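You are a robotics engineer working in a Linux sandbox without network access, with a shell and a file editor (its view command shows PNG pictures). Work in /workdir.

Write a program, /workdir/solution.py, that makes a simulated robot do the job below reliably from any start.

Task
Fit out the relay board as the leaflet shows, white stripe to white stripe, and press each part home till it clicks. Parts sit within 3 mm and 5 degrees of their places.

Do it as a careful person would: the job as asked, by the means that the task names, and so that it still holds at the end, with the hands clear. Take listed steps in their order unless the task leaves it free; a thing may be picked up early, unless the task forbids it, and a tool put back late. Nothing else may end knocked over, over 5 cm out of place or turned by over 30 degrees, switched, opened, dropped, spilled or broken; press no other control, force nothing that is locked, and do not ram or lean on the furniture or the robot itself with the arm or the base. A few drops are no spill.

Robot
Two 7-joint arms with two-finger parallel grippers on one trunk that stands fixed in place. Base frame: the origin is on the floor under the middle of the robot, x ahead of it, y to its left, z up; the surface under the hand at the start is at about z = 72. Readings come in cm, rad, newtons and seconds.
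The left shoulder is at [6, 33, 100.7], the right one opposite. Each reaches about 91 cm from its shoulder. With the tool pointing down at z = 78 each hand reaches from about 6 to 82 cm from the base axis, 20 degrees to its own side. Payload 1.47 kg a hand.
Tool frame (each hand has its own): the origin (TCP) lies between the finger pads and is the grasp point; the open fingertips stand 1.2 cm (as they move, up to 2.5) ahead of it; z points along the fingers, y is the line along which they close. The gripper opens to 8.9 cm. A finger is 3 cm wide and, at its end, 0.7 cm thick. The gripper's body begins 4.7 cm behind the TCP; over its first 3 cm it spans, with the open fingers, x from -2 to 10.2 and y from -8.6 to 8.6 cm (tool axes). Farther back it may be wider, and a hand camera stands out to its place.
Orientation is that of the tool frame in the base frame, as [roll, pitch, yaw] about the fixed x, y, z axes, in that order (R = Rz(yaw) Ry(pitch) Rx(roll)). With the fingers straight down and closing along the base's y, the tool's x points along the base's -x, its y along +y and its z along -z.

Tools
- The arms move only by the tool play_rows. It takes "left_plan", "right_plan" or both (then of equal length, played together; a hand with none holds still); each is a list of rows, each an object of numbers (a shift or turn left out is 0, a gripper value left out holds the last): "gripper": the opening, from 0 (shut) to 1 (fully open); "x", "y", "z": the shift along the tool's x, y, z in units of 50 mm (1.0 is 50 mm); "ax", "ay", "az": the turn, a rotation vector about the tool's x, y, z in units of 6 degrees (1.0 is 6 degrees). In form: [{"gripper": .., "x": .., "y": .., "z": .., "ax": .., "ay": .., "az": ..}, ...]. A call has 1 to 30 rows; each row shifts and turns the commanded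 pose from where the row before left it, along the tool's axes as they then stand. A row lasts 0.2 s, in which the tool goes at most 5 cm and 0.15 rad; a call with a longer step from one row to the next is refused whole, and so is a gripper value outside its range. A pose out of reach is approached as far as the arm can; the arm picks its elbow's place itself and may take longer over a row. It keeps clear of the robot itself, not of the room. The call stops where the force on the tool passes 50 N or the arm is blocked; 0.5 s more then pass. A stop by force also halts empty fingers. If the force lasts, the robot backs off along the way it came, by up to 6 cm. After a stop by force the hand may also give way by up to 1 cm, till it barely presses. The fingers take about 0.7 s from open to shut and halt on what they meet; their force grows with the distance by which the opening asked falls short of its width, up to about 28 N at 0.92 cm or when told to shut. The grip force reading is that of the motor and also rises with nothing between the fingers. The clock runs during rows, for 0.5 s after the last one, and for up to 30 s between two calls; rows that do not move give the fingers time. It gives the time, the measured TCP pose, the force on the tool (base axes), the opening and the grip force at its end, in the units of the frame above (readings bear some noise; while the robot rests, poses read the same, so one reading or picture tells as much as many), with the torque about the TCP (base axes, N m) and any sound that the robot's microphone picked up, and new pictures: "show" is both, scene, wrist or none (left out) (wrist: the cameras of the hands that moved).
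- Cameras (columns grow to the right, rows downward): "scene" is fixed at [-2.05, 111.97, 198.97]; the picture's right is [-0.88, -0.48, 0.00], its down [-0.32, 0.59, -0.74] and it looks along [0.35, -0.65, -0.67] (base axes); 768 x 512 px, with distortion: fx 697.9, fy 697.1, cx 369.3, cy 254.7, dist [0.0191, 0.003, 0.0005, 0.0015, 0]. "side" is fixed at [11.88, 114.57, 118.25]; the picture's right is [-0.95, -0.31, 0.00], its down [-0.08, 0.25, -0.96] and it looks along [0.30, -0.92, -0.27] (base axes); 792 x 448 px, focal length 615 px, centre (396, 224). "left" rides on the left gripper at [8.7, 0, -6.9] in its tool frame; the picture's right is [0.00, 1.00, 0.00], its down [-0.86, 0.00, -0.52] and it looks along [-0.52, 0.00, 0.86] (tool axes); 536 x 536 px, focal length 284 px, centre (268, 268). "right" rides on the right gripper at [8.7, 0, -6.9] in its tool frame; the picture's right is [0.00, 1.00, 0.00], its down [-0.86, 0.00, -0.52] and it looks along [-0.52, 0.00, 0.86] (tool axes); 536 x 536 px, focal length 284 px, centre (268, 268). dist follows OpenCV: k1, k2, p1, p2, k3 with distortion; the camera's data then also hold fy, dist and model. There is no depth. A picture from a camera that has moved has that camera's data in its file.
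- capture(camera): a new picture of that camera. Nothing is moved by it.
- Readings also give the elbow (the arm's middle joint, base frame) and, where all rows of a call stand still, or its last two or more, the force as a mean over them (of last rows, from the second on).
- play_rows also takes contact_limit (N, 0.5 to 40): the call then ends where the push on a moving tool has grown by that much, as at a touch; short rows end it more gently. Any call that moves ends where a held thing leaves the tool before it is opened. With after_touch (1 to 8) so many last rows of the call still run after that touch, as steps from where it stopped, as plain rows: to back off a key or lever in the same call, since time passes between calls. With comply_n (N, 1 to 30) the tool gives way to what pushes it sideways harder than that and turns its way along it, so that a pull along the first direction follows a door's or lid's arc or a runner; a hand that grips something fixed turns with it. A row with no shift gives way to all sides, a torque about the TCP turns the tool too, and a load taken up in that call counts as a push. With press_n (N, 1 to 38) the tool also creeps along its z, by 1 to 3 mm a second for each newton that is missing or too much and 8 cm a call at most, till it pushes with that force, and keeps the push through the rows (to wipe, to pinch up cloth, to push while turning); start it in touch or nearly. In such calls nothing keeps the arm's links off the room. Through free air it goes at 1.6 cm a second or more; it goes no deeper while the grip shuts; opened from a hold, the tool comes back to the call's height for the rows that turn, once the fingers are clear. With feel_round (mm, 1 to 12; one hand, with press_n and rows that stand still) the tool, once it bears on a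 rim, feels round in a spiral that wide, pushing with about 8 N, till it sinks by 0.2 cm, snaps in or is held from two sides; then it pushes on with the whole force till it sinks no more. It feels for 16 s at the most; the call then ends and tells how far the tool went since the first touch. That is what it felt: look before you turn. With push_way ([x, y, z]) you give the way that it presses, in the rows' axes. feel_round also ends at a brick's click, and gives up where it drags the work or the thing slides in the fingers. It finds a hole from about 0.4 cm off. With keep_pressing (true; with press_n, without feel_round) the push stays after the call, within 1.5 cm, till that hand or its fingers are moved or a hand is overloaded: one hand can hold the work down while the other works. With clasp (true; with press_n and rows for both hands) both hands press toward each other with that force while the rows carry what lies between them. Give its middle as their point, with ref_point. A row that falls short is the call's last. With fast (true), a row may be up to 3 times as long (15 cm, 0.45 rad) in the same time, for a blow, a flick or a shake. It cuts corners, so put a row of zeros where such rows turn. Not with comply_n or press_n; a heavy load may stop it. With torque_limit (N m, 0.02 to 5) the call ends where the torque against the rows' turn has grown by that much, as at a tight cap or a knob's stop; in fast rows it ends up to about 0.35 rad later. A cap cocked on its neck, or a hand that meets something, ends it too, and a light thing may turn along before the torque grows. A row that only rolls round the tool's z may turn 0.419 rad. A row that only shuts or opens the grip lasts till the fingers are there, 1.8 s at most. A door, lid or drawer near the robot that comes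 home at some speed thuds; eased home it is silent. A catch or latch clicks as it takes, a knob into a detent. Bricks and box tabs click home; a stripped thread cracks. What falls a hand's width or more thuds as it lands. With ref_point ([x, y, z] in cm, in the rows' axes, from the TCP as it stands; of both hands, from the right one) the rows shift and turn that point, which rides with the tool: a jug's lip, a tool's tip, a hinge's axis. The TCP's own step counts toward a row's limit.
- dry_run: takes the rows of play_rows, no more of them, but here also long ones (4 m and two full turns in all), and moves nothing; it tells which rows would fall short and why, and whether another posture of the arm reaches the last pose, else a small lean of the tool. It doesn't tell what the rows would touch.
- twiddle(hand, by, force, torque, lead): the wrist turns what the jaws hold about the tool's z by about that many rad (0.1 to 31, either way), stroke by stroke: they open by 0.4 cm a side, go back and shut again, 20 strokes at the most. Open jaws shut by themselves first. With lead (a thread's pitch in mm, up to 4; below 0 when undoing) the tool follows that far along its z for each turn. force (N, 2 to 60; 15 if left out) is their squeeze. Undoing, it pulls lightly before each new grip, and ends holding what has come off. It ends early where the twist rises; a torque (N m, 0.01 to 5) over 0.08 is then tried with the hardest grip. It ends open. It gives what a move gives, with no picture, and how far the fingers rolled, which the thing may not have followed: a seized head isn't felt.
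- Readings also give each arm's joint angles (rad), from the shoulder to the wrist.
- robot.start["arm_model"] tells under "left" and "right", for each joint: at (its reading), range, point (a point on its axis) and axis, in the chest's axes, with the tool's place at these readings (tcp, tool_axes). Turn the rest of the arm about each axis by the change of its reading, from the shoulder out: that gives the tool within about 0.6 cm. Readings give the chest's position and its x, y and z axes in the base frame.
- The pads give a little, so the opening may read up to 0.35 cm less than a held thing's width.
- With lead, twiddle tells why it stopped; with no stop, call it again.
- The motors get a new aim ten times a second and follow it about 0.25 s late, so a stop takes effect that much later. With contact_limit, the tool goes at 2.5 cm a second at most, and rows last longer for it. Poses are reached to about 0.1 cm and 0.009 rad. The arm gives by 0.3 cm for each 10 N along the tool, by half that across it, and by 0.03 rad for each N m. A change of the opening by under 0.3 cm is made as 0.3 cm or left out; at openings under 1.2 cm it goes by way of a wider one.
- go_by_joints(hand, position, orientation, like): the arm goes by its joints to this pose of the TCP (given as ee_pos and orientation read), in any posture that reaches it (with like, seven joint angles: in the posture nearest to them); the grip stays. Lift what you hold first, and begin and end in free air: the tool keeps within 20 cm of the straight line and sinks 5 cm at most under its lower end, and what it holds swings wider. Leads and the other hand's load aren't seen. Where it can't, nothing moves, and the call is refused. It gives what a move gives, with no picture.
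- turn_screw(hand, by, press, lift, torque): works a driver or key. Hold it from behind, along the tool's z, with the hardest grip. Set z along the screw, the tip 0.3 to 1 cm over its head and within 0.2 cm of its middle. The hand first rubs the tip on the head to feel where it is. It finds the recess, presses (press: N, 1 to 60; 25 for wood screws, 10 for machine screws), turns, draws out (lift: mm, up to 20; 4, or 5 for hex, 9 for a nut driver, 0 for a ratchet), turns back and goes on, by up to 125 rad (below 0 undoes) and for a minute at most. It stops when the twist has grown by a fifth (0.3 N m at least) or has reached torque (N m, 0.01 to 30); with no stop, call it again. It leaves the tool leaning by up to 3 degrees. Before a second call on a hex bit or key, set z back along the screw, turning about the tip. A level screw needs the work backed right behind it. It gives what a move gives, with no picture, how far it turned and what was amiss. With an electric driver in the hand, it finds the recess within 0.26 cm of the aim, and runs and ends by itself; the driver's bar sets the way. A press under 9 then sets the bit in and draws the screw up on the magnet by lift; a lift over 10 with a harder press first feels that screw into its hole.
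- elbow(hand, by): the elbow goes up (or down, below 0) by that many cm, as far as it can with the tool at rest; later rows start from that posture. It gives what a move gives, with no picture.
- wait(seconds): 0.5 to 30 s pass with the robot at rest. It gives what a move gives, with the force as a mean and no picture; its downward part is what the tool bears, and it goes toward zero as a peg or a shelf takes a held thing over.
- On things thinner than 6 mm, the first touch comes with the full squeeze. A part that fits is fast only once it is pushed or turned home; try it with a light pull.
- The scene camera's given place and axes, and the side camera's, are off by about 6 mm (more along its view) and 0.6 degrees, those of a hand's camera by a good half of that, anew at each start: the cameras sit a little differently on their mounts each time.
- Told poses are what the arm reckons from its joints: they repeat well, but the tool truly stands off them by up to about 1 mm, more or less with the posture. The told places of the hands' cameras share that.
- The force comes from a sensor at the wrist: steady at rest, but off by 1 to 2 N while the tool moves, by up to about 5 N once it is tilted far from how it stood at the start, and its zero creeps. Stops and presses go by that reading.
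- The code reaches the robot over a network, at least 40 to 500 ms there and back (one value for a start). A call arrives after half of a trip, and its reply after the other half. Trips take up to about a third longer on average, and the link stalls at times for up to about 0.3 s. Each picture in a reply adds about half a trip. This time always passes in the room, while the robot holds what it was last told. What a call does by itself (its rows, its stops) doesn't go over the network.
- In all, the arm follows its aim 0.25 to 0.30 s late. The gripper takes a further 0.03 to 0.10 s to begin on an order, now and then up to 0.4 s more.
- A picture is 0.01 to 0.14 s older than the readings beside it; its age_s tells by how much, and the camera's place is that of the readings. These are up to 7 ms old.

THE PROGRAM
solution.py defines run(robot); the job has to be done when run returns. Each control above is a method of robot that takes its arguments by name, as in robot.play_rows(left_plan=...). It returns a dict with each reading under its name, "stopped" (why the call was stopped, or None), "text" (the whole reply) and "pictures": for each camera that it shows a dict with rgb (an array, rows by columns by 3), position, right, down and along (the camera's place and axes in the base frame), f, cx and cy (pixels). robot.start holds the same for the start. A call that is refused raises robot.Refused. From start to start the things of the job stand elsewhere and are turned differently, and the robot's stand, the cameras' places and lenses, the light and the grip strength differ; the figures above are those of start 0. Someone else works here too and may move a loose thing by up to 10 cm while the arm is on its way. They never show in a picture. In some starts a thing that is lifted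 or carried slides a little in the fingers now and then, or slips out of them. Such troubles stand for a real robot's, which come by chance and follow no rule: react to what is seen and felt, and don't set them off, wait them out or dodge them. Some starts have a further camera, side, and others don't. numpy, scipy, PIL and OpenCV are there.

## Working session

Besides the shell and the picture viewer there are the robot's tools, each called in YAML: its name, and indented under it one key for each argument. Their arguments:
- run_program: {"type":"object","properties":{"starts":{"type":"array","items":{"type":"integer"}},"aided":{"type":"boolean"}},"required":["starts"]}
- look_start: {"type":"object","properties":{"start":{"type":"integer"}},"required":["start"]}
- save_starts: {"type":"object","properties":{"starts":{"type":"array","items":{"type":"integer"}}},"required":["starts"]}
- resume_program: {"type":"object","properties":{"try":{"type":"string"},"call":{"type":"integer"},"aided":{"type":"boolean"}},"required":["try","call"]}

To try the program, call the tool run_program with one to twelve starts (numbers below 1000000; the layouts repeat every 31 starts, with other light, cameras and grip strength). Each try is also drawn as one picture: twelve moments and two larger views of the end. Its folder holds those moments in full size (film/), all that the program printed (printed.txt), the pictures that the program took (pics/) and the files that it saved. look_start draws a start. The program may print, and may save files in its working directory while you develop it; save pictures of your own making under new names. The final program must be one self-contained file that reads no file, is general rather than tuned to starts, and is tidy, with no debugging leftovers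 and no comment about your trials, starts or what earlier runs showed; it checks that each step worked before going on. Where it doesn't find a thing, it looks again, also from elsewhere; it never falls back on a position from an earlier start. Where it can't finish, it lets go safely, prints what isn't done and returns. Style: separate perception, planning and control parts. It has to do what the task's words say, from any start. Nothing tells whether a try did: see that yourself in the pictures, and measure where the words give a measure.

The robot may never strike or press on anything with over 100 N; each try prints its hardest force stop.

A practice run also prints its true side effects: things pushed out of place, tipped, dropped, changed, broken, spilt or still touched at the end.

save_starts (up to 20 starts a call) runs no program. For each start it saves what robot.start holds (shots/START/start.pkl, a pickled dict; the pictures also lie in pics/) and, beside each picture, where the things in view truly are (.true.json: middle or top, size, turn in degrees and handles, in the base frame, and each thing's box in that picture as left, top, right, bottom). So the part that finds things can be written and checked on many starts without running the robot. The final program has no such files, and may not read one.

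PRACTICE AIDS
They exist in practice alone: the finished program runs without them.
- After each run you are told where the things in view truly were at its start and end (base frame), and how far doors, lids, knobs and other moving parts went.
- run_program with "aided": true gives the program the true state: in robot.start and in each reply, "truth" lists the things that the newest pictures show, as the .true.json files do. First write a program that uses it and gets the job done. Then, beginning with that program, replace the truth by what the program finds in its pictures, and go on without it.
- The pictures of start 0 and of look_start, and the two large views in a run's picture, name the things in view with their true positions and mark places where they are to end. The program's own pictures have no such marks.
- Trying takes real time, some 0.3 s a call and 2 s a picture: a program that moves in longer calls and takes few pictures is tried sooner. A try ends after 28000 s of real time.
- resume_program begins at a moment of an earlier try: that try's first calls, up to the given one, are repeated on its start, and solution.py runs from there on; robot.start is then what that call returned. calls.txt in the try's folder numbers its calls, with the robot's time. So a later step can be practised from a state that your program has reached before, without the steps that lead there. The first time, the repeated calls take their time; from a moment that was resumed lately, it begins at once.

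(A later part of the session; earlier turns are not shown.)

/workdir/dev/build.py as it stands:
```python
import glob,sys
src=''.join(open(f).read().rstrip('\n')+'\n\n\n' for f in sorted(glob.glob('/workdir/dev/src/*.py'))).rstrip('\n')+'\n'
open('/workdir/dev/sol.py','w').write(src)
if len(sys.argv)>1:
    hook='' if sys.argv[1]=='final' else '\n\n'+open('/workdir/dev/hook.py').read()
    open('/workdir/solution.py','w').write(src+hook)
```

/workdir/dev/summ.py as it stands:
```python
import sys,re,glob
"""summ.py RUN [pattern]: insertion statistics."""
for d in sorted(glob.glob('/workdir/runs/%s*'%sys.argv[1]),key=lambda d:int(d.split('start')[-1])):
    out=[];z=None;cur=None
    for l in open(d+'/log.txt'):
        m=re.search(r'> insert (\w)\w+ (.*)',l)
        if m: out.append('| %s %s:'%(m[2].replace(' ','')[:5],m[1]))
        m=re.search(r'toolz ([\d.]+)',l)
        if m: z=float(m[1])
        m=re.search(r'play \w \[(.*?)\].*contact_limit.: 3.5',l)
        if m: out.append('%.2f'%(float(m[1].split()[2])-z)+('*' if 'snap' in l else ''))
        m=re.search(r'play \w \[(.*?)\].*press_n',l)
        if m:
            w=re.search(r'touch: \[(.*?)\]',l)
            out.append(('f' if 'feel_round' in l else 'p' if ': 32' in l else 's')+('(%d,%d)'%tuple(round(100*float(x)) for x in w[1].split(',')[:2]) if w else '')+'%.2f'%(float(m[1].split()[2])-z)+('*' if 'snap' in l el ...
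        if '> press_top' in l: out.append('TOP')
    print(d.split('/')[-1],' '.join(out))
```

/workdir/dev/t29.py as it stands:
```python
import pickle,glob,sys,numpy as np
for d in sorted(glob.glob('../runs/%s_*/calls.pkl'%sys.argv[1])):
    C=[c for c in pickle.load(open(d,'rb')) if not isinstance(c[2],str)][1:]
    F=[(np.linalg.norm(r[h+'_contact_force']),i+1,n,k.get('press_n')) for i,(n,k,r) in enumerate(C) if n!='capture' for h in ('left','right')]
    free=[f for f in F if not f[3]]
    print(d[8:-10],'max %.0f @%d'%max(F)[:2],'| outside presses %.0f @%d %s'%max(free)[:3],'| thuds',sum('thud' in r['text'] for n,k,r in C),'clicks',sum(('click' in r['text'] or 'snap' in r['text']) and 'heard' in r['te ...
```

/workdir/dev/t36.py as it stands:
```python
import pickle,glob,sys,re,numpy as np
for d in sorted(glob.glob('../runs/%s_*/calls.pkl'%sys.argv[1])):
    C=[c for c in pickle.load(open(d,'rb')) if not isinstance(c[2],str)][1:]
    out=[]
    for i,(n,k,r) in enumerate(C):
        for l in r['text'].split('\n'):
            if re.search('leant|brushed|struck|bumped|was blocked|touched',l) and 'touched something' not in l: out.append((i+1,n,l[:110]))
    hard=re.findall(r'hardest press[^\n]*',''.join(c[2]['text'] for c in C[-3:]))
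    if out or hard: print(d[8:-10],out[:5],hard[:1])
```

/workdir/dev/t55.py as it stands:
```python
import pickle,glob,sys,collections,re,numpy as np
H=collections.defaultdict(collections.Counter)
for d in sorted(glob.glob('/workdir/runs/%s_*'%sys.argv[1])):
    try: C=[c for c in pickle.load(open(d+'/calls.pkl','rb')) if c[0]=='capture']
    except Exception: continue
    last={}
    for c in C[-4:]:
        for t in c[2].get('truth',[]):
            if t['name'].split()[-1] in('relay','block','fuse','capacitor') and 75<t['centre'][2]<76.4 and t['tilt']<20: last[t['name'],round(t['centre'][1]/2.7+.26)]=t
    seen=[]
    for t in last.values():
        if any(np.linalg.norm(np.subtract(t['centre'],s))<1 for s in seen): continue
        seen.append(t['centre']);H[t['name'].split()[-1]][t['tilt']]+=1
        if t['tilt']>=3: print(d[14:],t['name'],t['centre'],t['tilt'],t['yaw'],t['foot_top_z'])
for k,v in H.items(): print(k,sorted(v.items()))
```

run_program:
  starts: [18601,18603,18606,18609,18615,18622,18625,18628]
  aided: true

```text
start 18601: the program ran to its end; ended at 653 s after 318 calls; force stops 0; side effects: none; picture: runs/036_start18601/film.png
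truly, at the start (base frame, cm): red relay middle [68.9, -17.9, 73.4], turned -8.0 degrees; blue relay middle [65.2, 11.3, 73.9], turned 90.0 degrees; blue relay middle [70.2, 13.1, 73.5], turned 82.0 degrees; blue relay middle [63.8, -38.3, 73.4], turned 52.0 degrees; terminal block middle [45.9, -2.4, 72.7], turned 65.0 degrees; yellow fuse middle [70.6, 2.8, 72.8], turned 121.0 degrees; large capacitor middle [61.4, -17.3, 73.5], turned -84.0 degrees; left parts holder middle [58.0, 20.5, 72.8], turned -90.0 degrees; right parts holder middle [58.0, -24.5, 72.8], turned -90.0 degrees; new coil middle [56.5, 42.5, 74.5], turned -65.0 degrees
truly, at the end (base frame, cm): red relay middle [64.5, 6.1, 75.5], turned -90.0 degrees; blue relay middle [64.5, -10.1, 75.5], turned -90.0 degrees; blue relay middle [64.5, 0.7, 75.5], turned -90.0 degrees; blue relay middle [64.5, -4.7, 75.5], turned -90.0 degrees; terminal block middle [57.9, 4.8, 75.2], turned -90.0 degrees; yellow fuse middle [57.9, -2.0, 75.2], turned 90.0 degrees; large capacitor middle [57.9, -8.8, 76.1], turned -90.0 degrees; new coil middle [56.5, 42.5, 74.5], turned -65.0 degrees; right parts holder middle [58.0, -24.5, 72.8], turned -90.0 degrees; left parts holder middle [58.0, 20.5, 72.8], turned -90.0 degrees; star knob middle [56.2, 65.0, 80.3], turned -90.0 degrees; coil clamp middle [61.5, 65.0, 79.9], turned -90.0 degrees
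All parts are pressed home.

start 18603: the program ran to its end; ended at 732 s after 334 calls; force stops 0; side effects: none; picture: runs/036_start18603/film.png
truly, at the start (base frame, cm): red relay middle [69.1, -22.0, 73.4], turned -85.0 degrees; blue relay middle [48.5, 2.3, 73.4], turned 161.0 degrees; blue relay middle [37.1, 19.3, 73.4], turned 126.0 degrees; blue relay middle [48.8, -10.3, 73.4], turned 148.0 degrees; terminal block middle [53.4, 11.6, 73.1], turned -79.0 degrees; yellow fuse middle [71.2, -7.7, 72.5], turned 166.0 degrees; large capacitor middle [63.6, -17.1, 73.5], turned -98.0 degrees; right parts holder middle [58.0, -24.5, 72.8], turned -90.0 degrees; left parts holder middle [58.0, 20.5, 72.8], turned -90.0 degrees; new coil middle [56.5, 42.5, 74.5], turned -65.0 degrees; filament spool middle [87.5, -37.5, 75.2], turned -90.0 degrees; leaflet middle [86.6, -1.0, 85.3], turned -91.0 degrees
truly, at the end (base frame, cm): red relay middle [64.5, 6.1, 75.5], turned -90.0 degrees; blue relay middle [64.5, -10.1, 75.5], turned -90.0 degrees; blue relay middle [64.5, -4.7, 75.5], turned -90.0 degrees; blue relay middle [64.5, 0.7, 75.5], turned -90.0 degrees; terminal block middle [57.9, 4.8, 75.2], turned -90.0 degrees; yellow fuse middle [57.9, -2.0, 75.2], turned 90.0 degrees; large capacitor middle [57.9, -8.8, 76.1], turned -90.0 degrees; new coil middle [56.5, 42.5, 74.5], turned -65.0 degrees; right parts holder middle [58.0, -24.5, 72.8], turned -90.0 degrees; left parts holder middle [58.0, 20.5, 72.8], turned -90.0 degrees
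COIL 1: the blue relay has moved
All parts are pressed home.

start 18606: the program ran to its end; ended at 646 s after 305 calls; force stops 0; side effects: none; picture: runs/036_start18606/film.png
truly, at the start (base frame, cm): red relay middle [71.0, -21.9, 73.4], turned 19.0 degrees; blue relay middle [71.8, 13.1, 73.4], turned 121.0 degrees; blue relay middle [42.4, 4.2, 73.4], turned 9.0 degrees; blue relay middle [42.2, -15.7, 73.4], turned -74.0 degrees; terminal block middle [48.6, -0.8, 72.7], turned -26.0 degrees; yellow fuse middle [40.6, 20.2, 72.5], turned 126.0 degrees; large capacitor middle [56.9, -25.8, 73.9], turned -78.0 degrees; left parts holder middle [58.0, 10.5, 72.8], turned -90.0 degrees; right parts holder middle [58.0, -34.5, 72.8], turned -90.0 degrees; new coil middle [56.5, 32.5, 74.5], turned -65.0 degrees
truly, at the end (base frame, cm): red relay middle [64.5, -3.9, 75.5], turned -90.0 degrees; blue relay middle [64.5, -14.7, 75.5], turned -90.0 degrees; blue relay middle [64.5, -9.3, 75.5], turned -90.0 degrees; blue relay middle [64.5, -20.1, 75.5], turned -90.0 degrees; terminal block middle [57.9, -5.2, 75.2], turned -90.0 degrees; yellow fuse middle [57.9, -12.0, 75.2], turned -90.0 degrees; large capacitor middle [57.9, -18.8, 76.1], turned -89.0 degrees; new coil middle [56.5, 32.5, 74.5], turned -65.0 degrees; right parts holder middle [58.0, -34.5, 72.8], turned -90.0 degrees; star knob middle [56.2, 55.0, 80.3], turned -90.0 degrees; coil clamp middle [61.5, 55.0, 79.9], turned -90.0 degrees; burnt coil middle [61.5, 55.0, 76.1], turned -90.0 degrees; left parts holder middle [58.0, 10.5, 72.8], turned -90.0 degrees; star knob middle [66.8, 55.0, 80.3], turned -90.0 degrees
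COIL 1: the blue relay slipped out of the right hand
All parts are pressed home.

start 18609: the program ran to its end; ended at 533 s after 295 calls; force stops 0; side effects: none; picture: runs/036_start18609/film.png
truly, at the start (base frame, cm): red relay middle [71.4, -38.6, 73.4], turned -158.0 degrees; blue relay middle [47.5, 11.0, 73.4], turned -121.0 degrees; blue relay middle [46.2, 32.5, 73.4], turned 109.0 degrees; blue relay middle [52.5, -3.6, 73.4], turned -168.0 degrees; terminal block middle [49.5, 2.2, 72.7], turned 172.0 degrees; yellow fuse middle [66.4, 10.6, 73.0], turned 179.0 degrees; large capacitor middle [70.3, -14.9, 73.9], turned -177.0 degrees; left parts holder middle [63.0, 20.5, 72.8], turned -90.0 degrees; right parts holder middle [63.0, -24.5, 72.8], turned -90.0 degrees; new coil middle [61.5, 42.5, 74.5], turned -65.0 degrees
truly, at the end (base frame, cm): red relay middle [69.5, 6.1, 75.5], turned -90.0 degrees; blue relay middle [69.5, -4.7, 75.5], turned -90.0 degrees; blue relay middle [69.5, -10.1, 75.5], turned -90.0 degrees; blue relay middle [69.5, 0.7, 75.5], turned -90.0 degrees; terminal block middle [62.9, 4.8, 75.2], turned -90.0 degrees; yellow fuse middle [62.9, -2.0, 75.2], turned -90.0 degrees; large capacitor middle [62.9, -8.8, 76.1], turned -90.0 degrees; new coil middle [61.5, 42.5, 74.5], turned -65.0 degrees; right parts holder middle [63.0, -24.5, 72.8], turned -90.0 degrees; left parts holder middle [63.0, 20.5, 72.8], turned -90.0 degrees; star knob middle [61.2, 65.0, 80.3], turned -90.0 degrees
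MAIN: there is no way to take the red relay
All parts are pressed home.

start 18615: the program ran to its end; ended at 629 s after 307 calls; force stops 0; side effects: none; picture: runs/036_start18615/film.png
truly, at the start (base frame, cm): red relay middle [54.7, -36.8, 73.4], turned -163.0 degrees; blue relay middle [50.3, 6.8, 73.4], turned 165.0 degrees; blue relay middle [56.9, 0.9, 73.4], turned 173.0 degrees; blue relay middle [53.1, -8.9, 73.4], turned -13.0 degrees; terminal block middle [53.2, 24.9, 72.7], turned 176.0 degrees; yellow fuse middle [75.8, 14.8, 72.5], turned -127.0 degrees; large capacitor middle [77.8, -17.0, 73.5], turned -39.0 degrees; left parts holder middle [63.0, 20.5, 72.8], turned -90.0 degrees; right parts holder middle [63.0, -24.5, 72.8], turned -90.0 degrees
truly, at the end (base frame, cm): red relay middle [69.5, 6.1, 75.5], turned -90.0 degrees; blue relay middle [69.5, -10.1, 75.5], turned -90.0 degrees; blue relay middle [69.5, 0.7, 75.5], turned -90.0 degrees; blue relay middle [69.5, -4.7, 75.5], turned -90.0 degrees; terminal block middle [62.9, 4.8, 75.2], turned -90.0 degrees; yellow fuse middle [62.9, -2.0, 75.2], turned 90.0 degrees; large capacitor middle [62.9, -8.8, 76.1], turned -90.0 degrees; new coil middle [61.5, 42.5, 74.5], turned -65.0 degrees; right parts holder middle [63.0, -24.5, 72.8], turned -90.0 degrees; left parts holder middle [63.0, 20.5, 72.8], turned -90.0 degrees; star knob middle [61.2, 65.0, 80.3], turned -90.0 degrees
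All parts are pressed home.

start 18622: the program ran to its end; ended at 780 s after 339 calls; force stops 0; side effects: none; picture: runs/036_start18622/film.png
truly, at the start (base frame, cm): red relay middle [49.6, -26.7, 73.4], turned 155.0 degrees; blue relay middle [51.7, 8.6, 73.4], turned 131.0 degrees; blue relay middle [67.6, 28.6, 73.4], turned -169.0 degrees; blue relay middle [51.6, -13.4, 73.4], turned -45.0 degrees; terminal block middle [72.9, 7.8, 72.7], turned -151.0 degrees; yellow fuse middle [53.4, -6.8, 72.5], turned -96.0 degrees; large capacitor middle [74.2, -22.5, 73.5], turned 114.0 degrees; right parts holder middle [63.0, -29.5, 72.8], turned -90.0 degrees; left parts holder middle [63.0, 15.5, 72.8], turned -90.0 degrees; new coil middle [61.5, 37.5, 74.5], turned -65.0 degrees
truly, at the end (base frame, cm): red relay middle [69.5, 1.1, 75.5], turned -90.0 degrees; blue relay middle [69.5, -9.7, 75.5], turned -90.0 degrees; blue relay middle [69.5, -15.1, 75.5], turned -90.0 degrees; blue relay middle [69.5, -4.3, 75.5], turned -90.0 degrees; terminal block middle [62.9, -0.2, 75.2], turned -90.0 degrees; yellow fuse middle [62.9, -7.0, 75.2], turned 90.0 degrees; large capacitor middle [62.9, -13.9, 76.2], turned -90.0 degrees; new coil middle [61.5, 37.5, 74.5], turned -65.0 degrees; right parts holder middle [63.0, -29.5, 72.8], turned -90.0 degrees; left parts holder middle [63.0, 15.5, 72.8], turned -90.0 degrees
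FUSE: the fuse slipped out of the right hand
FUSE: the fuse slipped out of the right hand
All parts are pressed home.

start 18625: the program ran to its end; ended at 558 s after 297 calls; force stops 0; side effects: none; picture: runs/036_start18625/film.png
truly, at the start (base frame, cm): red relay middle [41.9, -23.0, 73.4], turned -172.0 degrees; blue relay middle [51.4, 9.4, 73.5], turned 161.0 degrees; blue relay middle [49.0, 35.6, 73.4], turned 179.0 degrees; blue relay middle [40.1, -3.3, 73.4], turned -118.0 degrees; terminal block middle [46.4, -15.1, 72.7], turned 145.0 degrees; yellow fuse middle [51.6, -7.2, 72.5], turned 6.0 degrees; large capacitor middle [49.6, -11.5, 73.5], turned 169.0 degrees; left parts holder middle [58.0, 20.5, 72.8], turned -90.0 degrees; right parts holder middle [58.0, -24.5, 72.8], turned -90.0 degrees; new coil middle [56.5, 42.5, 74.5], turned -65.0 degrees; leaflet middle [86.2, 7.8, 85.3], turned -88.0 degrees
truly, at the end (base frame, cm): red relay middle [64.5, 6.1, 75.5], turned -90.0 degrees; blue relay middle [64.5, -4.7, 75.5], turned -90.0 degrees; blue relay middle [64.5, -10.0, 75.5], turned -90.0 degrees; blue relay middle [64.5, 0.7, 75.5], turned -90.0 degrees; terminal block middle [57.9, 4.8, 75.2], turned -90.0 degrees; yellow fuse middle [57.9, -2.0, 75.2], turned -90.0 degrees; large capacitor middle [57.9, -8.8, 76.1], turned -90.0 degrees; new coil middle [56.5, 42.5, 74.5], turned -65.0 degrees; right parts holder middle [58.0, -24.5, 72.8], turned -90.0 degrees; left parts holder middle [58.0, 20.5, 72.8], turned -90.0 degrees; star knob middle [56.2, 65.0, 80.3], turned -90.0 degrees; coil clamp middle [61.5, 65.0, 79.9], turned -90.0 degrees
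All parts are pressed home.

start 18628: the program ran to its end; ended at 714 s after 348 calls; force stops 0; side effects: none; picture: runs/036_start18628/film.png
truly, at the start (base frame, cm): red relay middle [48.9, -6.5, 73.4], turned -8.0 degrees; blue relay middle [49.2, 16.4, 73.4], turned -176.0 degrees; blue relay middle [54.8, 1.1, 73.4], turned 117.0 degrees; blue relay middle [53.8, -13.5, 73.4], turned 30.0 degrees; terminal block middle [73.5, 20.1, 72.7], turned 64.0 degrees; yellow fuse middle [75.0, 11.6, 72.8], turned 129.0 degrees; large capacitor middle [61.7, -17.0, 73.6], turned -115.0 degrees; left parts holder middle [63.0, 20.5, 72.8], turned -90.0 degrees; new coil middle [61.5, 42.5, 74.5], turned -65.0 degrees; leaflet middle [90.5, 1.4, 85.3], turned -93.0 degrees; right parts holder middle [63.0, -24.5, 72.8], turned -90.0 degrees
truly, at the end (base frame, cm): red relay middle [69.5, 6.1, 75.5], turned -90.0 degrees; blue relay middle [69.5, -10.1, 75.5], turned -90.0 degrees; blue relay middle [69.5, 0.7, 75.5], turned -90.0 degrees; blue relay middle [69.5, -4.7, 75.5], turned -90.0 degrees; terminal block middle [62.9, 4.8, 75.2], turned -90.0 degrees; yellow fuse middle [62.9, -2.0, 75.2], turned 90.0 degrees; large capacitor middle [62.9, -8.8, 76.1], turned -90.0 degrees; new coil middle [61.5, 42.5, 74.5], turned -65.0 degrees; right parts holder middle [63.0, -24.5, 72.8], turned -90.0 degrees; left parts holder middle [63.0, 20.5, 72.8], turned -90.0 degrees; star knob middle [61.2, 65.0, 80.3], turned -90.0 degrees
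FUSE: the fingers missed the fuse
FUSE: the fuse isn't where it was
FUSE: the fuse slipped out of the left hand
All parts are pressed home.
```

```bash
cd /workdir/dev; python summ.py 036; python t55.py 036; python t29.py 036; python t36.py 036
```

```text
036_start18601 | MAIN l: 0.83 s0.02* | COIL1 r: 0.82 s-0.02* | COIL2 l: 1.43 f(2,24)0.34* | COIL3 r: 1.10 f(2,1)0.13* | 24VIN l: 0.19 s0.04* | FUSE l: 1.00 f(4,-3)0.07* | 4700u r: 0.96 f(3,3)0.05*
036_start18603 | MAIN l: 0.82 s0.04* | COIL1 r: 0.80 s0.02* | COIL2 l: 0.83 s0.02* | COIL3 r: 0.87 s-0.08* | 24VIN l: 0.12 s0.00* | FUSE l: 0.93 f(3,1)-0.03* | 4700u r: 0.91 f(-4,2)-0.01*
036_start18606 | MAIN l: 0.79 s-0.01* | COIL1 r: | COIL1 r: 1.28 f(-1,-3)0.18* | COIL2 r: 0.92 f(-3,19)0.06* | COIL3 r: 0.92 f(0,1)0.11* | 24VIN r: 0.25 s0.08* | FUSE r: 0.94 f(7,-1)0.05* | 4700u l: 0.91 f(-2,0)0.05*
036_start18609 | MAIN l: 0.78 s0.00* | COIL1 l: 0.83 s0.06* | COIL2 r: 0.77 s-0.11* | COIL3 r: 0.81 s0.03* | 24VIN l: 0.21 s0.06* | FUSE r: 0.93 f(2,-1)0.03* | 4700u l: 1.00 f(4,-5)0.04*
036_start18615 | MAIN l: 0.90 f(5,-1)0.11* | COIL1 l: 0.74 s-0.13* | COIL2 r: 0.82 s-0.02* | COIL3 r: 0.80 s0.02* | 24VIN r: 0.11 s-0.02* | FUSE r: 0.84 f(9,0)-0.42* | 4700u r: 0.92 f(6,-2)0.00*
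036_start18622 | MAIN l: 0.84 s0.03* | COIL1 r: 0.76 s-0.07* | COIL2 r: 0.75 s-0.05* | COIL3 r: 0.71 s-0.06* | 24VIN r: 0.16 s0.02* | FUSE r: 1.03 f(2,2)0.13* | 4700u l: 0.92 f(7,-8)0.05*
036_start18625 | MAIN l: 0.79 s0.01* | COIL1 r: 0.77 s-0.04* | COIL2 l: 0.76 s-0.08* | COIL3 r: 0.72 s-0.04* | 24VIN r: 0.62 s-0.02* | FUSE l: 0.85 f(2,-3)0.02* | 4700u r: 1.07 f(6,0)0.10*
036_start18628 | MAIN l: 0.82 s0.05* | COIL1 l: 0.79 s0.01* | COIL2 r: 0.83 s0.06* | COIL3 r: 0.90 f(2,1)0.12* | 24VIN r: 0.53 s0.16* | FUSE r: 1.02 f(7,3)-0.04* | 4700u r: 0.94 f(-3,0)0.07*
relay [(0, 17), (1, 15)]
block [(0, 8)]
fuse [(0, 6), (1, 2)]
capacitor [(0, 5), (1, 2), (2, 1)]
036_start18601 max 28 @199 | outside presses 2 @245 play_rows | thuds 0 clicks 7
036_start18603 max 28 @111 | outside presses 2 @169 play_rows | thuds 0 clicks 7
036_start18606 max 28 @63 | outside presses 4 @64 go_by_joints | thuds 0 clicks 7
036_start18609 max 28 @109 | outside presses 2 @270 play_rows | thuds 0 clicks 7
036_start18615 max 28 @207 | outside presses 4 @61 play_rows | thuds 0 clicks 7
036_start18622 max 28 @65 | outside presses 2 @315 play_rows | thuds 0 clicks 7
036_start18625 max 28 @130 | outside presses 2 @121 play_rows | thuds 0 clicks 7
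036_start18628 max 28 @97 | outside presses 3 @129 play_rows | thuds 0 clicks 7
```

View /workdir/runs/036_start18628/film.png

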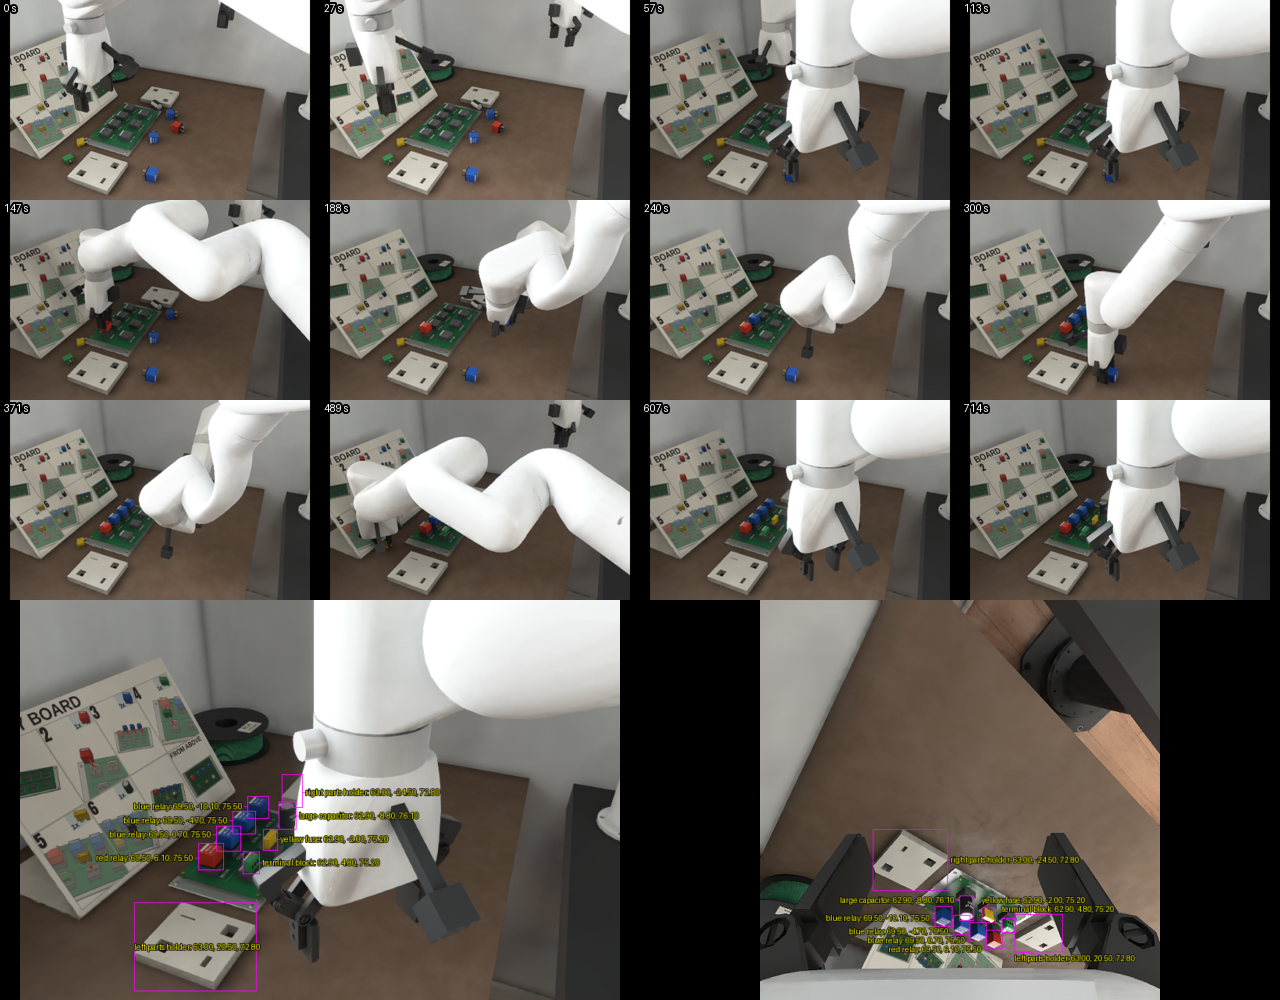

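```bash
cd /workdir/dev; cp -r src src_036; python build.py final; cd ..; wc solution.py; grep -n -i "truth\|open(\|pickle\|import\|print(" solution.py; python -m pyflakes solution.py 2>/dev/null; sed -n 1,330p solution.py
```

```text
  2367  13793 116990 solution.py
7:import copy
8:import functools
9:import heapq
10:import itertools
11:import operator
12:import re
13:from collections import namedtuple
15:import cv2
16:import numpy as np
17:from scipy import ndimage
18:from scipy.optimize import least_squares
19:from scipy.spatial.transform import Rotation
1870:    def open(self, hand, opening):
1969:        self.rig.open(hand, FULL_OPEN)
2076:            self.rig.open(plan.hand, plan.grasp.opening)
2138:            self.rig.open(taker, FULL_OPEN)
2242:        self.rig.open(hand, 0)
2317:                print(f"{socket}: {trouble}")
2330:                print(f"{socket}: the {part.kind.name} doesn't look home")
2353:            print(trouble)
2365:            print(f"Not done: {name} into {socket}")
2367:        print("All parts are pressed home.")
"""Fits out the relay board: red relay, three blue relays, terminal block, fuse, capacitor.

The parts lie on their sides. One hand picks a part up by the pin end of its body and passes it
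to the other, which takes it by the top, lines it up with its socket in the wrist camera and
presses it home. Lengths are in cm, forces in N, poses are 4 x 4 matrices.
"""
import copy
import functools
import heapq
import itertools
import operator
import re
from collections import namedtuple

import cv2
import numpy as np
from scipy import ndimage
from scipy.optimize import least_squares
from scipy.spatial.transform import Rotation

# ======================================================================================
# Geometry
# ======================================================================================

X, Y, Z = np.eye(3)
SIGNS = np.array(list(itertools.product((-1.0, 1.0), repeat=3)))
Box = namedtuple("Box", "pose half paint")


def unit(v):
    return v / np.maximum(np.linalg.norm(v, axis=-1, keepdims=True), 1e-9)


def frame(rotation=np.eye(3), position=(0, 0, 0)):
    pose = np.zeros(np.broadcast_shapes(np.shape(rotation)[:-2], np.shape(position)[:-1]) + (4, 4))
    pose[..., :3, :3], pose[..., :3, 3], pose[..., 3, 3] = rotation, position, 1
    return pose


def shift(*position):
    return frame(position=np.ravel(position))


def turn(axis, degrees):
    return frame(Rotation.from_rotvec(np.multiply.outer(np.radians(degrees), axis)).as_matrix())


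def twist(vector):
    """The pose for a shift and a rotation vector, given as six numbers."""
    return frame(Rotation.from_rotvec(vector[..., 3:]).as_matrix(), vector[..., :3])


def untwist(pose):
    turned = Rotation.from_matrix(pose[..., :3, :3]).as_rotvec()
    return np.concatenate([pose[..., :3, 3], turned], -1)


def inverse(pose):
    back = np.swapaxes(pose[..., :3, :3], -1, -2)
    return frame(back, -(back @ pose[..., :3, 3:])[..., 0])


def carry(pose, points):
    """Points given in a pose's frame, in the outer frame. Several poses give several sets."""
    origin = pose[..., :3, 3] if pose.ndim == 2 else pose[..., None, :3, 3]
    return points @ np.swapaxes(pose[..., :3, :3], -1, -2) + origin


def apart(a, b):
    """Distance and angle in degrees between two poses."""
    step = untwist(inverse(a) @ b)
    return np.linalg.norm(step[:3]), np.degrees(np.linalg.norm(step[3:]))


def between(a, b, share):
    return a @ twist(share * untwist(inverse(a) @ b))


def span(x, y, z, paint=None):
    """The box between the given limits."""
    limits = np.array([x, y, z], float)
    return Box(shift(limits.mean(1)), np.abs(limits[:, 1] - limits[:, 0]) / 2, paint)


def placed(pose, boxes, grow=0.0):
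    return [Box(pose @ b.pose, b.half + grow, b.paint) for b in boxes]


def box_distance(box, points):
    """Signed distance of points from a box."""
    beyond = np.abs(carry(inverse(box.pose), points)) - box.half
    return np.linalg.norm(np.maximum(beyond, 0), axis=-1) + np.minimum(beyond.max(-1), 0)


def box_skin(box, pitch):
    """Points all over a box's surface."""
    axes = [np.linspace(-1, 1, int(np.ceil(2 * h / pitch)) + 1) for h in box.half]
    grid = np.stack(np.meshgrid(*axes), -1).reshape(-1, 3)
    return carry(box.pose, grid[np.abs(grid).max(1) == 1] * box.half)


def cast(eye, rays, box):
    """How many ray lengths from the eye each ray enters the box; infinite where it misses."""
    start = carry(inverse(box.pose), eye)
    ray = rays @ box.pose[:3, :3] + 1e-9
    a, b = (-box.half - start) / ray, (box.half - start) / ray
    enter, leave = np.minimum(a, b).max(-1), np.maximum(a, b).min(-1)
    return np.where((enter < leave) & (leave > 0), enter, np.inf)


def hidden(points, eye, boxes):
    """Which points have a box between them and the eye."""
    return np.any([cast(eye, points - eye, box) < 1 for box in boxes], 0)


def box_gap(relative, half_a, half_b):
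    """The widest gap that a plane leaves between two boxes; relative is b's pose in a's frame."""
    axes, offset = relative[:, :3, :3], relative[:, :3, 3]
    spread = np.abs(axes)
    offset_b = (axes * offset[..., None]).sum(1)
    gaps = [np.abs(offset) - half_a - (spread * half_b[:, None]).sum(2),
            np.abs(offset_b) - half_b - (spread * half_a[..., None]).sum(1)]
    for i in range(3):
        j, k = (i + 1) % 3, (i + 2) % 3
        reach = half_a[:, [j]] * spread[:, k] + half_a[:, [k]] * spread[:, j]
        reach += np.roll(half_b, 1, 1) * np.roll(spread[:, i], -1, 1)
        reach += np.roll(half_b, -1, 1) * np.roll(spread[:, i], 1, 1)
        distance = np.abs(offset[:, [k]] * axes[:, j] - offset[:, [j]] * axes[:, k])
        sine = np.hypot(axes[:, j], axes[:, k])
        gaps.append(np.where(sine > 0.05, (distance - reach) / np.maximum(sine, 0.05), -np.inf))
    return np.max(gaps, (0, 2))


def clearance(poses, boxes, obstacles, enough=3.0):
    """For each pose, the gap between the boxes that ride on it and the obstacles, up to enough."""
    riding = poses[:, None] @ np.array([b.pose for b in boxes])
    halves = np.array([b.half for b in boxes])
    least, middles = np.full(len(poses), float(enough)), riding[..., :3, 3]
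    if not len(poses):
        return least
    radii, hubs = np.linalg.norm(halves, axis=1) + enough, middles.mean(0)
    strays = np.linalg.norm(middles - hubs, axis=-1).max(0)
    for obstacle in obstacles:
        if (box_distance(obstacle, hubs) > radii + strays).all():
            continue
        pose, box = np.nonzero(box_distance(obstacle, middles) < radii)
        if len(pose):
            relative = inverse(obstacle.pose) @ riding[pose, box]
            np.minimum.at(least, pose, box_gap(relative, obstacle.half[None], halves[box]))
    return least


def climb(score, guesses, spread, rng, rounds=7, size=300):
    """Random search for the pose near the guesses that scores best; spread is six numbers."""
    poses, scores = guesses, score(guesses)
    for scale in np.geomspace(1, 0.06, rounds):
        best = np.argsort(-scores)[:10]
        moves = twist(rng.normal(size=(size, 6)) * scale * np.array(spread))
        fresh = poses[rng.choice(best, size)] @ moves
        poses, scores = np.r_[poses[best], fresh], np.r_[scores[best], score(fresh)]
    return poses[scores.argmax()], scores.max()


def ground_grid(x, y, z, pitch):
    """A level grid of points between the given limits."""
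    axes = np.meshgrid(np.arange(*x, pitch), np.arange(*y, pitch), indexing="ij")
    return np.stack(np.broadcast_arrays(*axes, z), -1)


def segment(start, end, pitch=0.25, inset=0.1):
    """Rows of (point, direction) along a straight edge."""
    start, end = np.array(start, float), np.array(end, float)
    count = max(1, round(np.linalg.norm(end - start) / pitch))
    share = inset + (1 - 2 * inset) * (np.arange(count)[:, None] + 0.5) / count
    return np.c_[start + share * (end - start), np.tile(unit(end - start), (count, 1))]


def rectangle(x, y, z, pitch=0.25, inset=0.1):
    """The edges of a level rectangle, counter-clockwise."""
    corners = [(x[1], y[1], z), (x[0], y[1], z), (x[0], y[0], z), (x[1], y[0], z)]
    return np.concatenate([segment(corners[i - 1], corners[i], pitch, inset) for i in range(4)])


# ======================================================================================
# What the things look like
# ======================================================================================

HANDS = ("left", "right")
OTHER = {"left": "right", "right": "left"}
TABLE_GUESS = 72.0
WORK_AREA = ((20, 95), (-75, 55))
PARTS_RANGE = 50.0
FULL_OPEN = 8.88
PAD_HALF = 1.5

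# The board's frame lies level with the socket tops; x points to the sockets' white stripes.
SOCKET_HEIGHT = 2.65
SOCKET_HALF = 1.654
PCB_LEVEL = -1.55
SOCKETS = {"MAIN": (3.3, 8.1), "COIL 1": (3.3, 2.7), "COIL 2": (3.3, -2.7), "COIL 3": (3.3, -8.1),
           "24 V IN": (-3.3, 6.8), "FUSE": (-3.3, 0.0), "4700 uF": (-3.3, -6.8)}
LEAFLET_ORDER = [("red relay", "MAIN"), ("blue relay", "COIL 1"), ("blue relay", "COIL 2"),
                 ("blue relay", "COIL 3"), ("terminal block", "24 V IN"), ("fuse", "FUSE"),
                 ("capacitor", "4700 uF")]
PCB_X, PCB_Y = (-7.25, 7.75), (-11.5, 11.5)
BOARD = [span((-7.7, 8.3), (-13.5, 13.5), (-SOCKET_HEIGHT, -2.25), "grey"),
         span(PCB_X, PCB_Y, (PCB_LEVEL - 0.16, PCB_LEVEL), "pcb")]
BOARD += [span((x - SOCKET_HALF, x + SOCKET_HALF), (y - SOCKET_HALF, y + SOCKET_HALF),
               (PCB_LEVEL, 0), "socket") for x, y in SOCKETS.values()]
GREY_SPOTS = np.array([(x - 1.2, y - 1, 0) for x, y in SOCKETS.values()])

# The holders' and the leaflet's frames lie on the table, the leaflet's at the middle of its foot.
HOLDER = span((-6.25, 6.25), (-5.5, 5.5), (0, 1.6), "holder")
LEAFLET_SLOPE = turn(Y, 27)
LEAFLET, = placed(LEAFLET_SLOPE, [span((0, 14), (-21, 21), (0, 30), "clutter")])
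CLUTTER_HEIGHT = 7.0
WALL_MARGIN = 0.5


def board_outline():
    """Rows of (point, direction, sign); the sign is 1 where the left side is the brighter."""
    rows = [(rectangle(PCB_X, PCB_Y, PCB_LEVEL, 1.2), 0)]
    for name, (x, y) in SOCKETS.items():
        across = (y - SOCKET_HALF, y + SOCKET_HALF)
        rows.append((rectangle((x - SOCKET_HALF, x + SOCKET_HALF), across, 0, 0.6), 0))
        if name != "FUSE":
            rows.append((rectangle((x + 1.26, x + 1.632), (y - 1.318, y + 1.318), 0.01, 0.45), 1))
    return np.concatenate([np.c_[edge, np.full(len(edge), sign)] for edge, sign in rows])


BOARD_OUTLINE = board_outline()


def fingertip(width):
    """How far the fingertips stand ahead of the TCP at this opening."""
    return np.sqrt(5.5 ** 2 - (width / 2 - 0.8935) ** 2) - 3.004


def finger_boxes(width):
    tip, inner, boxes = fingertip(width), width / 2, []
    for half, y, z in ((PAD_HALF, (inner, inner + 0.7), (tip - 3.7, tip)),
                       (0.9, (inner + 0.7, inner + 1.4), (tip - 3.7, tip - 0.75)),
                       (1.5, (inner + 0.4, inner + 2.2), (tip - 5.0, tip - 3.7)),
                       (1.7, (inner + 0.2, inner + 3.6), (tip - 6.4, tip - 5.0)),
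                       (1.9, (inner * 0.7, max(6.4, inner + 4.1)), (-9.0, tip - 6.4))):
        boxes += [span((-half, half), np.multiply(side, y), z, "hand") for side in (1, -1)]
    return boxes


HAND_BODY = [span((-2.0, 2.0), (-5.2, 5.2), (-7.0, -4.7), "hand"),
             span((-3.75, 3.75), (-5.2, 5.2), (-15.0, -7.0), "hand"),
             span((-6.0, -3.75), (-1.8, 1.8), (-15.0, -8.3), "hand")]
HAND_CAMERA = span((3.75, 11.2), (-2.4, 2.4), (-11.0, -4.7), "hand")


def hand_boxes(width):
    return finger_boxes(width) + HAND_BODY + [HAND_CAMERA]


def pad_outline():
    """Edges of the open fingers that stand out in the hand's own camera."""
    y, z = FULL_OPEN / 2, fingertip(FULL_OPEN)
    edges = np.r_[segment((-1.1, y + 0.068, z), (1.0, y + 0.068, z)),
                  segment((-1.5, y + 0.028, z - 3.0), (-1.5, y + 0.028, z - 0.4)),
                  segment((1.5, y + 0.62, z - 0.123), (1.5, y + 0.3, z - 0.123), 0.1),
                  segment((1.5, y + 0.763, z - 0.9), (1.5, y + 0.763, z - 0.1))]
    return np.c_[np.r_[edges, edges * [1, -1, 1, 1, -1, 1]], np.zeros(2 * len(edges))]


BLADE_LENGTH = 1.1
BODY, GREY = 0, 1


class Kind:
    """A kind of part. Its frame lies in the body's middle; z points to its top, x to its stripe.

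    half is the body's half size. Blades are (x, y, half size in x, half size in y). rolls are the
    turns about z that leave the body as it is, which only the stripe tells apart. covers is how
    much of the body the pads take at the pin end and at the top. From these follow the hull that
    has to keep clear, and the edges, the coloured skin and the stripe that pictures show.
    """

    def __init__(self, name, paint, half, blades, rolls, covers, **details):
        self.name, self.paint, self.half, self.covers = name, paint, np.array(half), covers
        self.rolls, self.round, self.rocks = np.array(rolls), len(rolls) > 4, "rim" in details
        x, y, self.top = half
        below = (-self.top - BLADE_LENGTH, -self.top)
        self.blades = [span((a - dx, a + dx), (b - dy, b + dy), below, "part")
                       for a, b, dx, dy in blades]
        self.hull = [Box(np.eye(4), self.half, "part")]
        self.edges, self.skin = [], []
        if self.round:
            self.shape_can(**details)
        else:
            self.shape_block(**details)
        for blade in self.blades:
            self.add_box(blade, GREY, 0.25)
        self.edges, self.skin = np.concatenate(self.edges), np.concatenate(self.skin)
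        self.boxes = self.hull + self.blades
        self.corners = np.concatenate([carry(b.pose, SIGNS * b.half) for b in self.boxes])
        points = np.concatenate([box_skin(box, 0.3) for box in self.boxes])
        outer = np.min([box_distance(box, points) for box in self.hull], 0) > -0.02
        self.surface = points[outer][np.unique(np.round(points[outer] * 6), True, axis=0)[1]]

    def add_edges(self, edges, sign=0):
        self.edges.append(np.c_[edges, np.full(len(edges), sign)])

    def add_skin(self, points, normals, area, paint):
        """Rows of (point, normal times area, paint)."""
        self.skin.append(np.c_[points, np.broadcast_to(normals * area, points.shape),
                               np.full(len(points), paint)])

    def add_box(self, box, paint, pitch=0.4, lids=(1, -1)):
        faces = [(axis, side) for axis in (0, 1) for side in (1, -1)] + [(2, side) for side in lids]
        for axis, side in faces:
            area = 4 * np.prod(np.delete(box.half, axis))
            if area > 0.2:
                counts = np.ceil(2 * box.half / pitch)
                axes = [(2 * np.arange(n) + 1) / n - 1 for n in counts]
                axes[axis] = [side]
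                grid = np.stack(np.meshgrid(*axes), -1).reshape(-1, 3) * box.half
                normal = side * np.eye(3)[axis]
                self.add_skin(carry(box.pose, grid), normal, area / len(grid), paint)
        corners = carry(box.pose, SIGNS * box.half)
        for i, j in itertools.combinations(range(8), 2):
            along = np.nonzero(SIGNS[i] != SIGNS[j])[0]
            if len(along) == 1 and box.half[along[0]] > 0.15:
                if along[0] == 2 or SIGNS[i, 2] in lids or SIGNS[i, 2] > 0:
                    self.add_edges(segment(corners[i], corners[j], 0.22))
```

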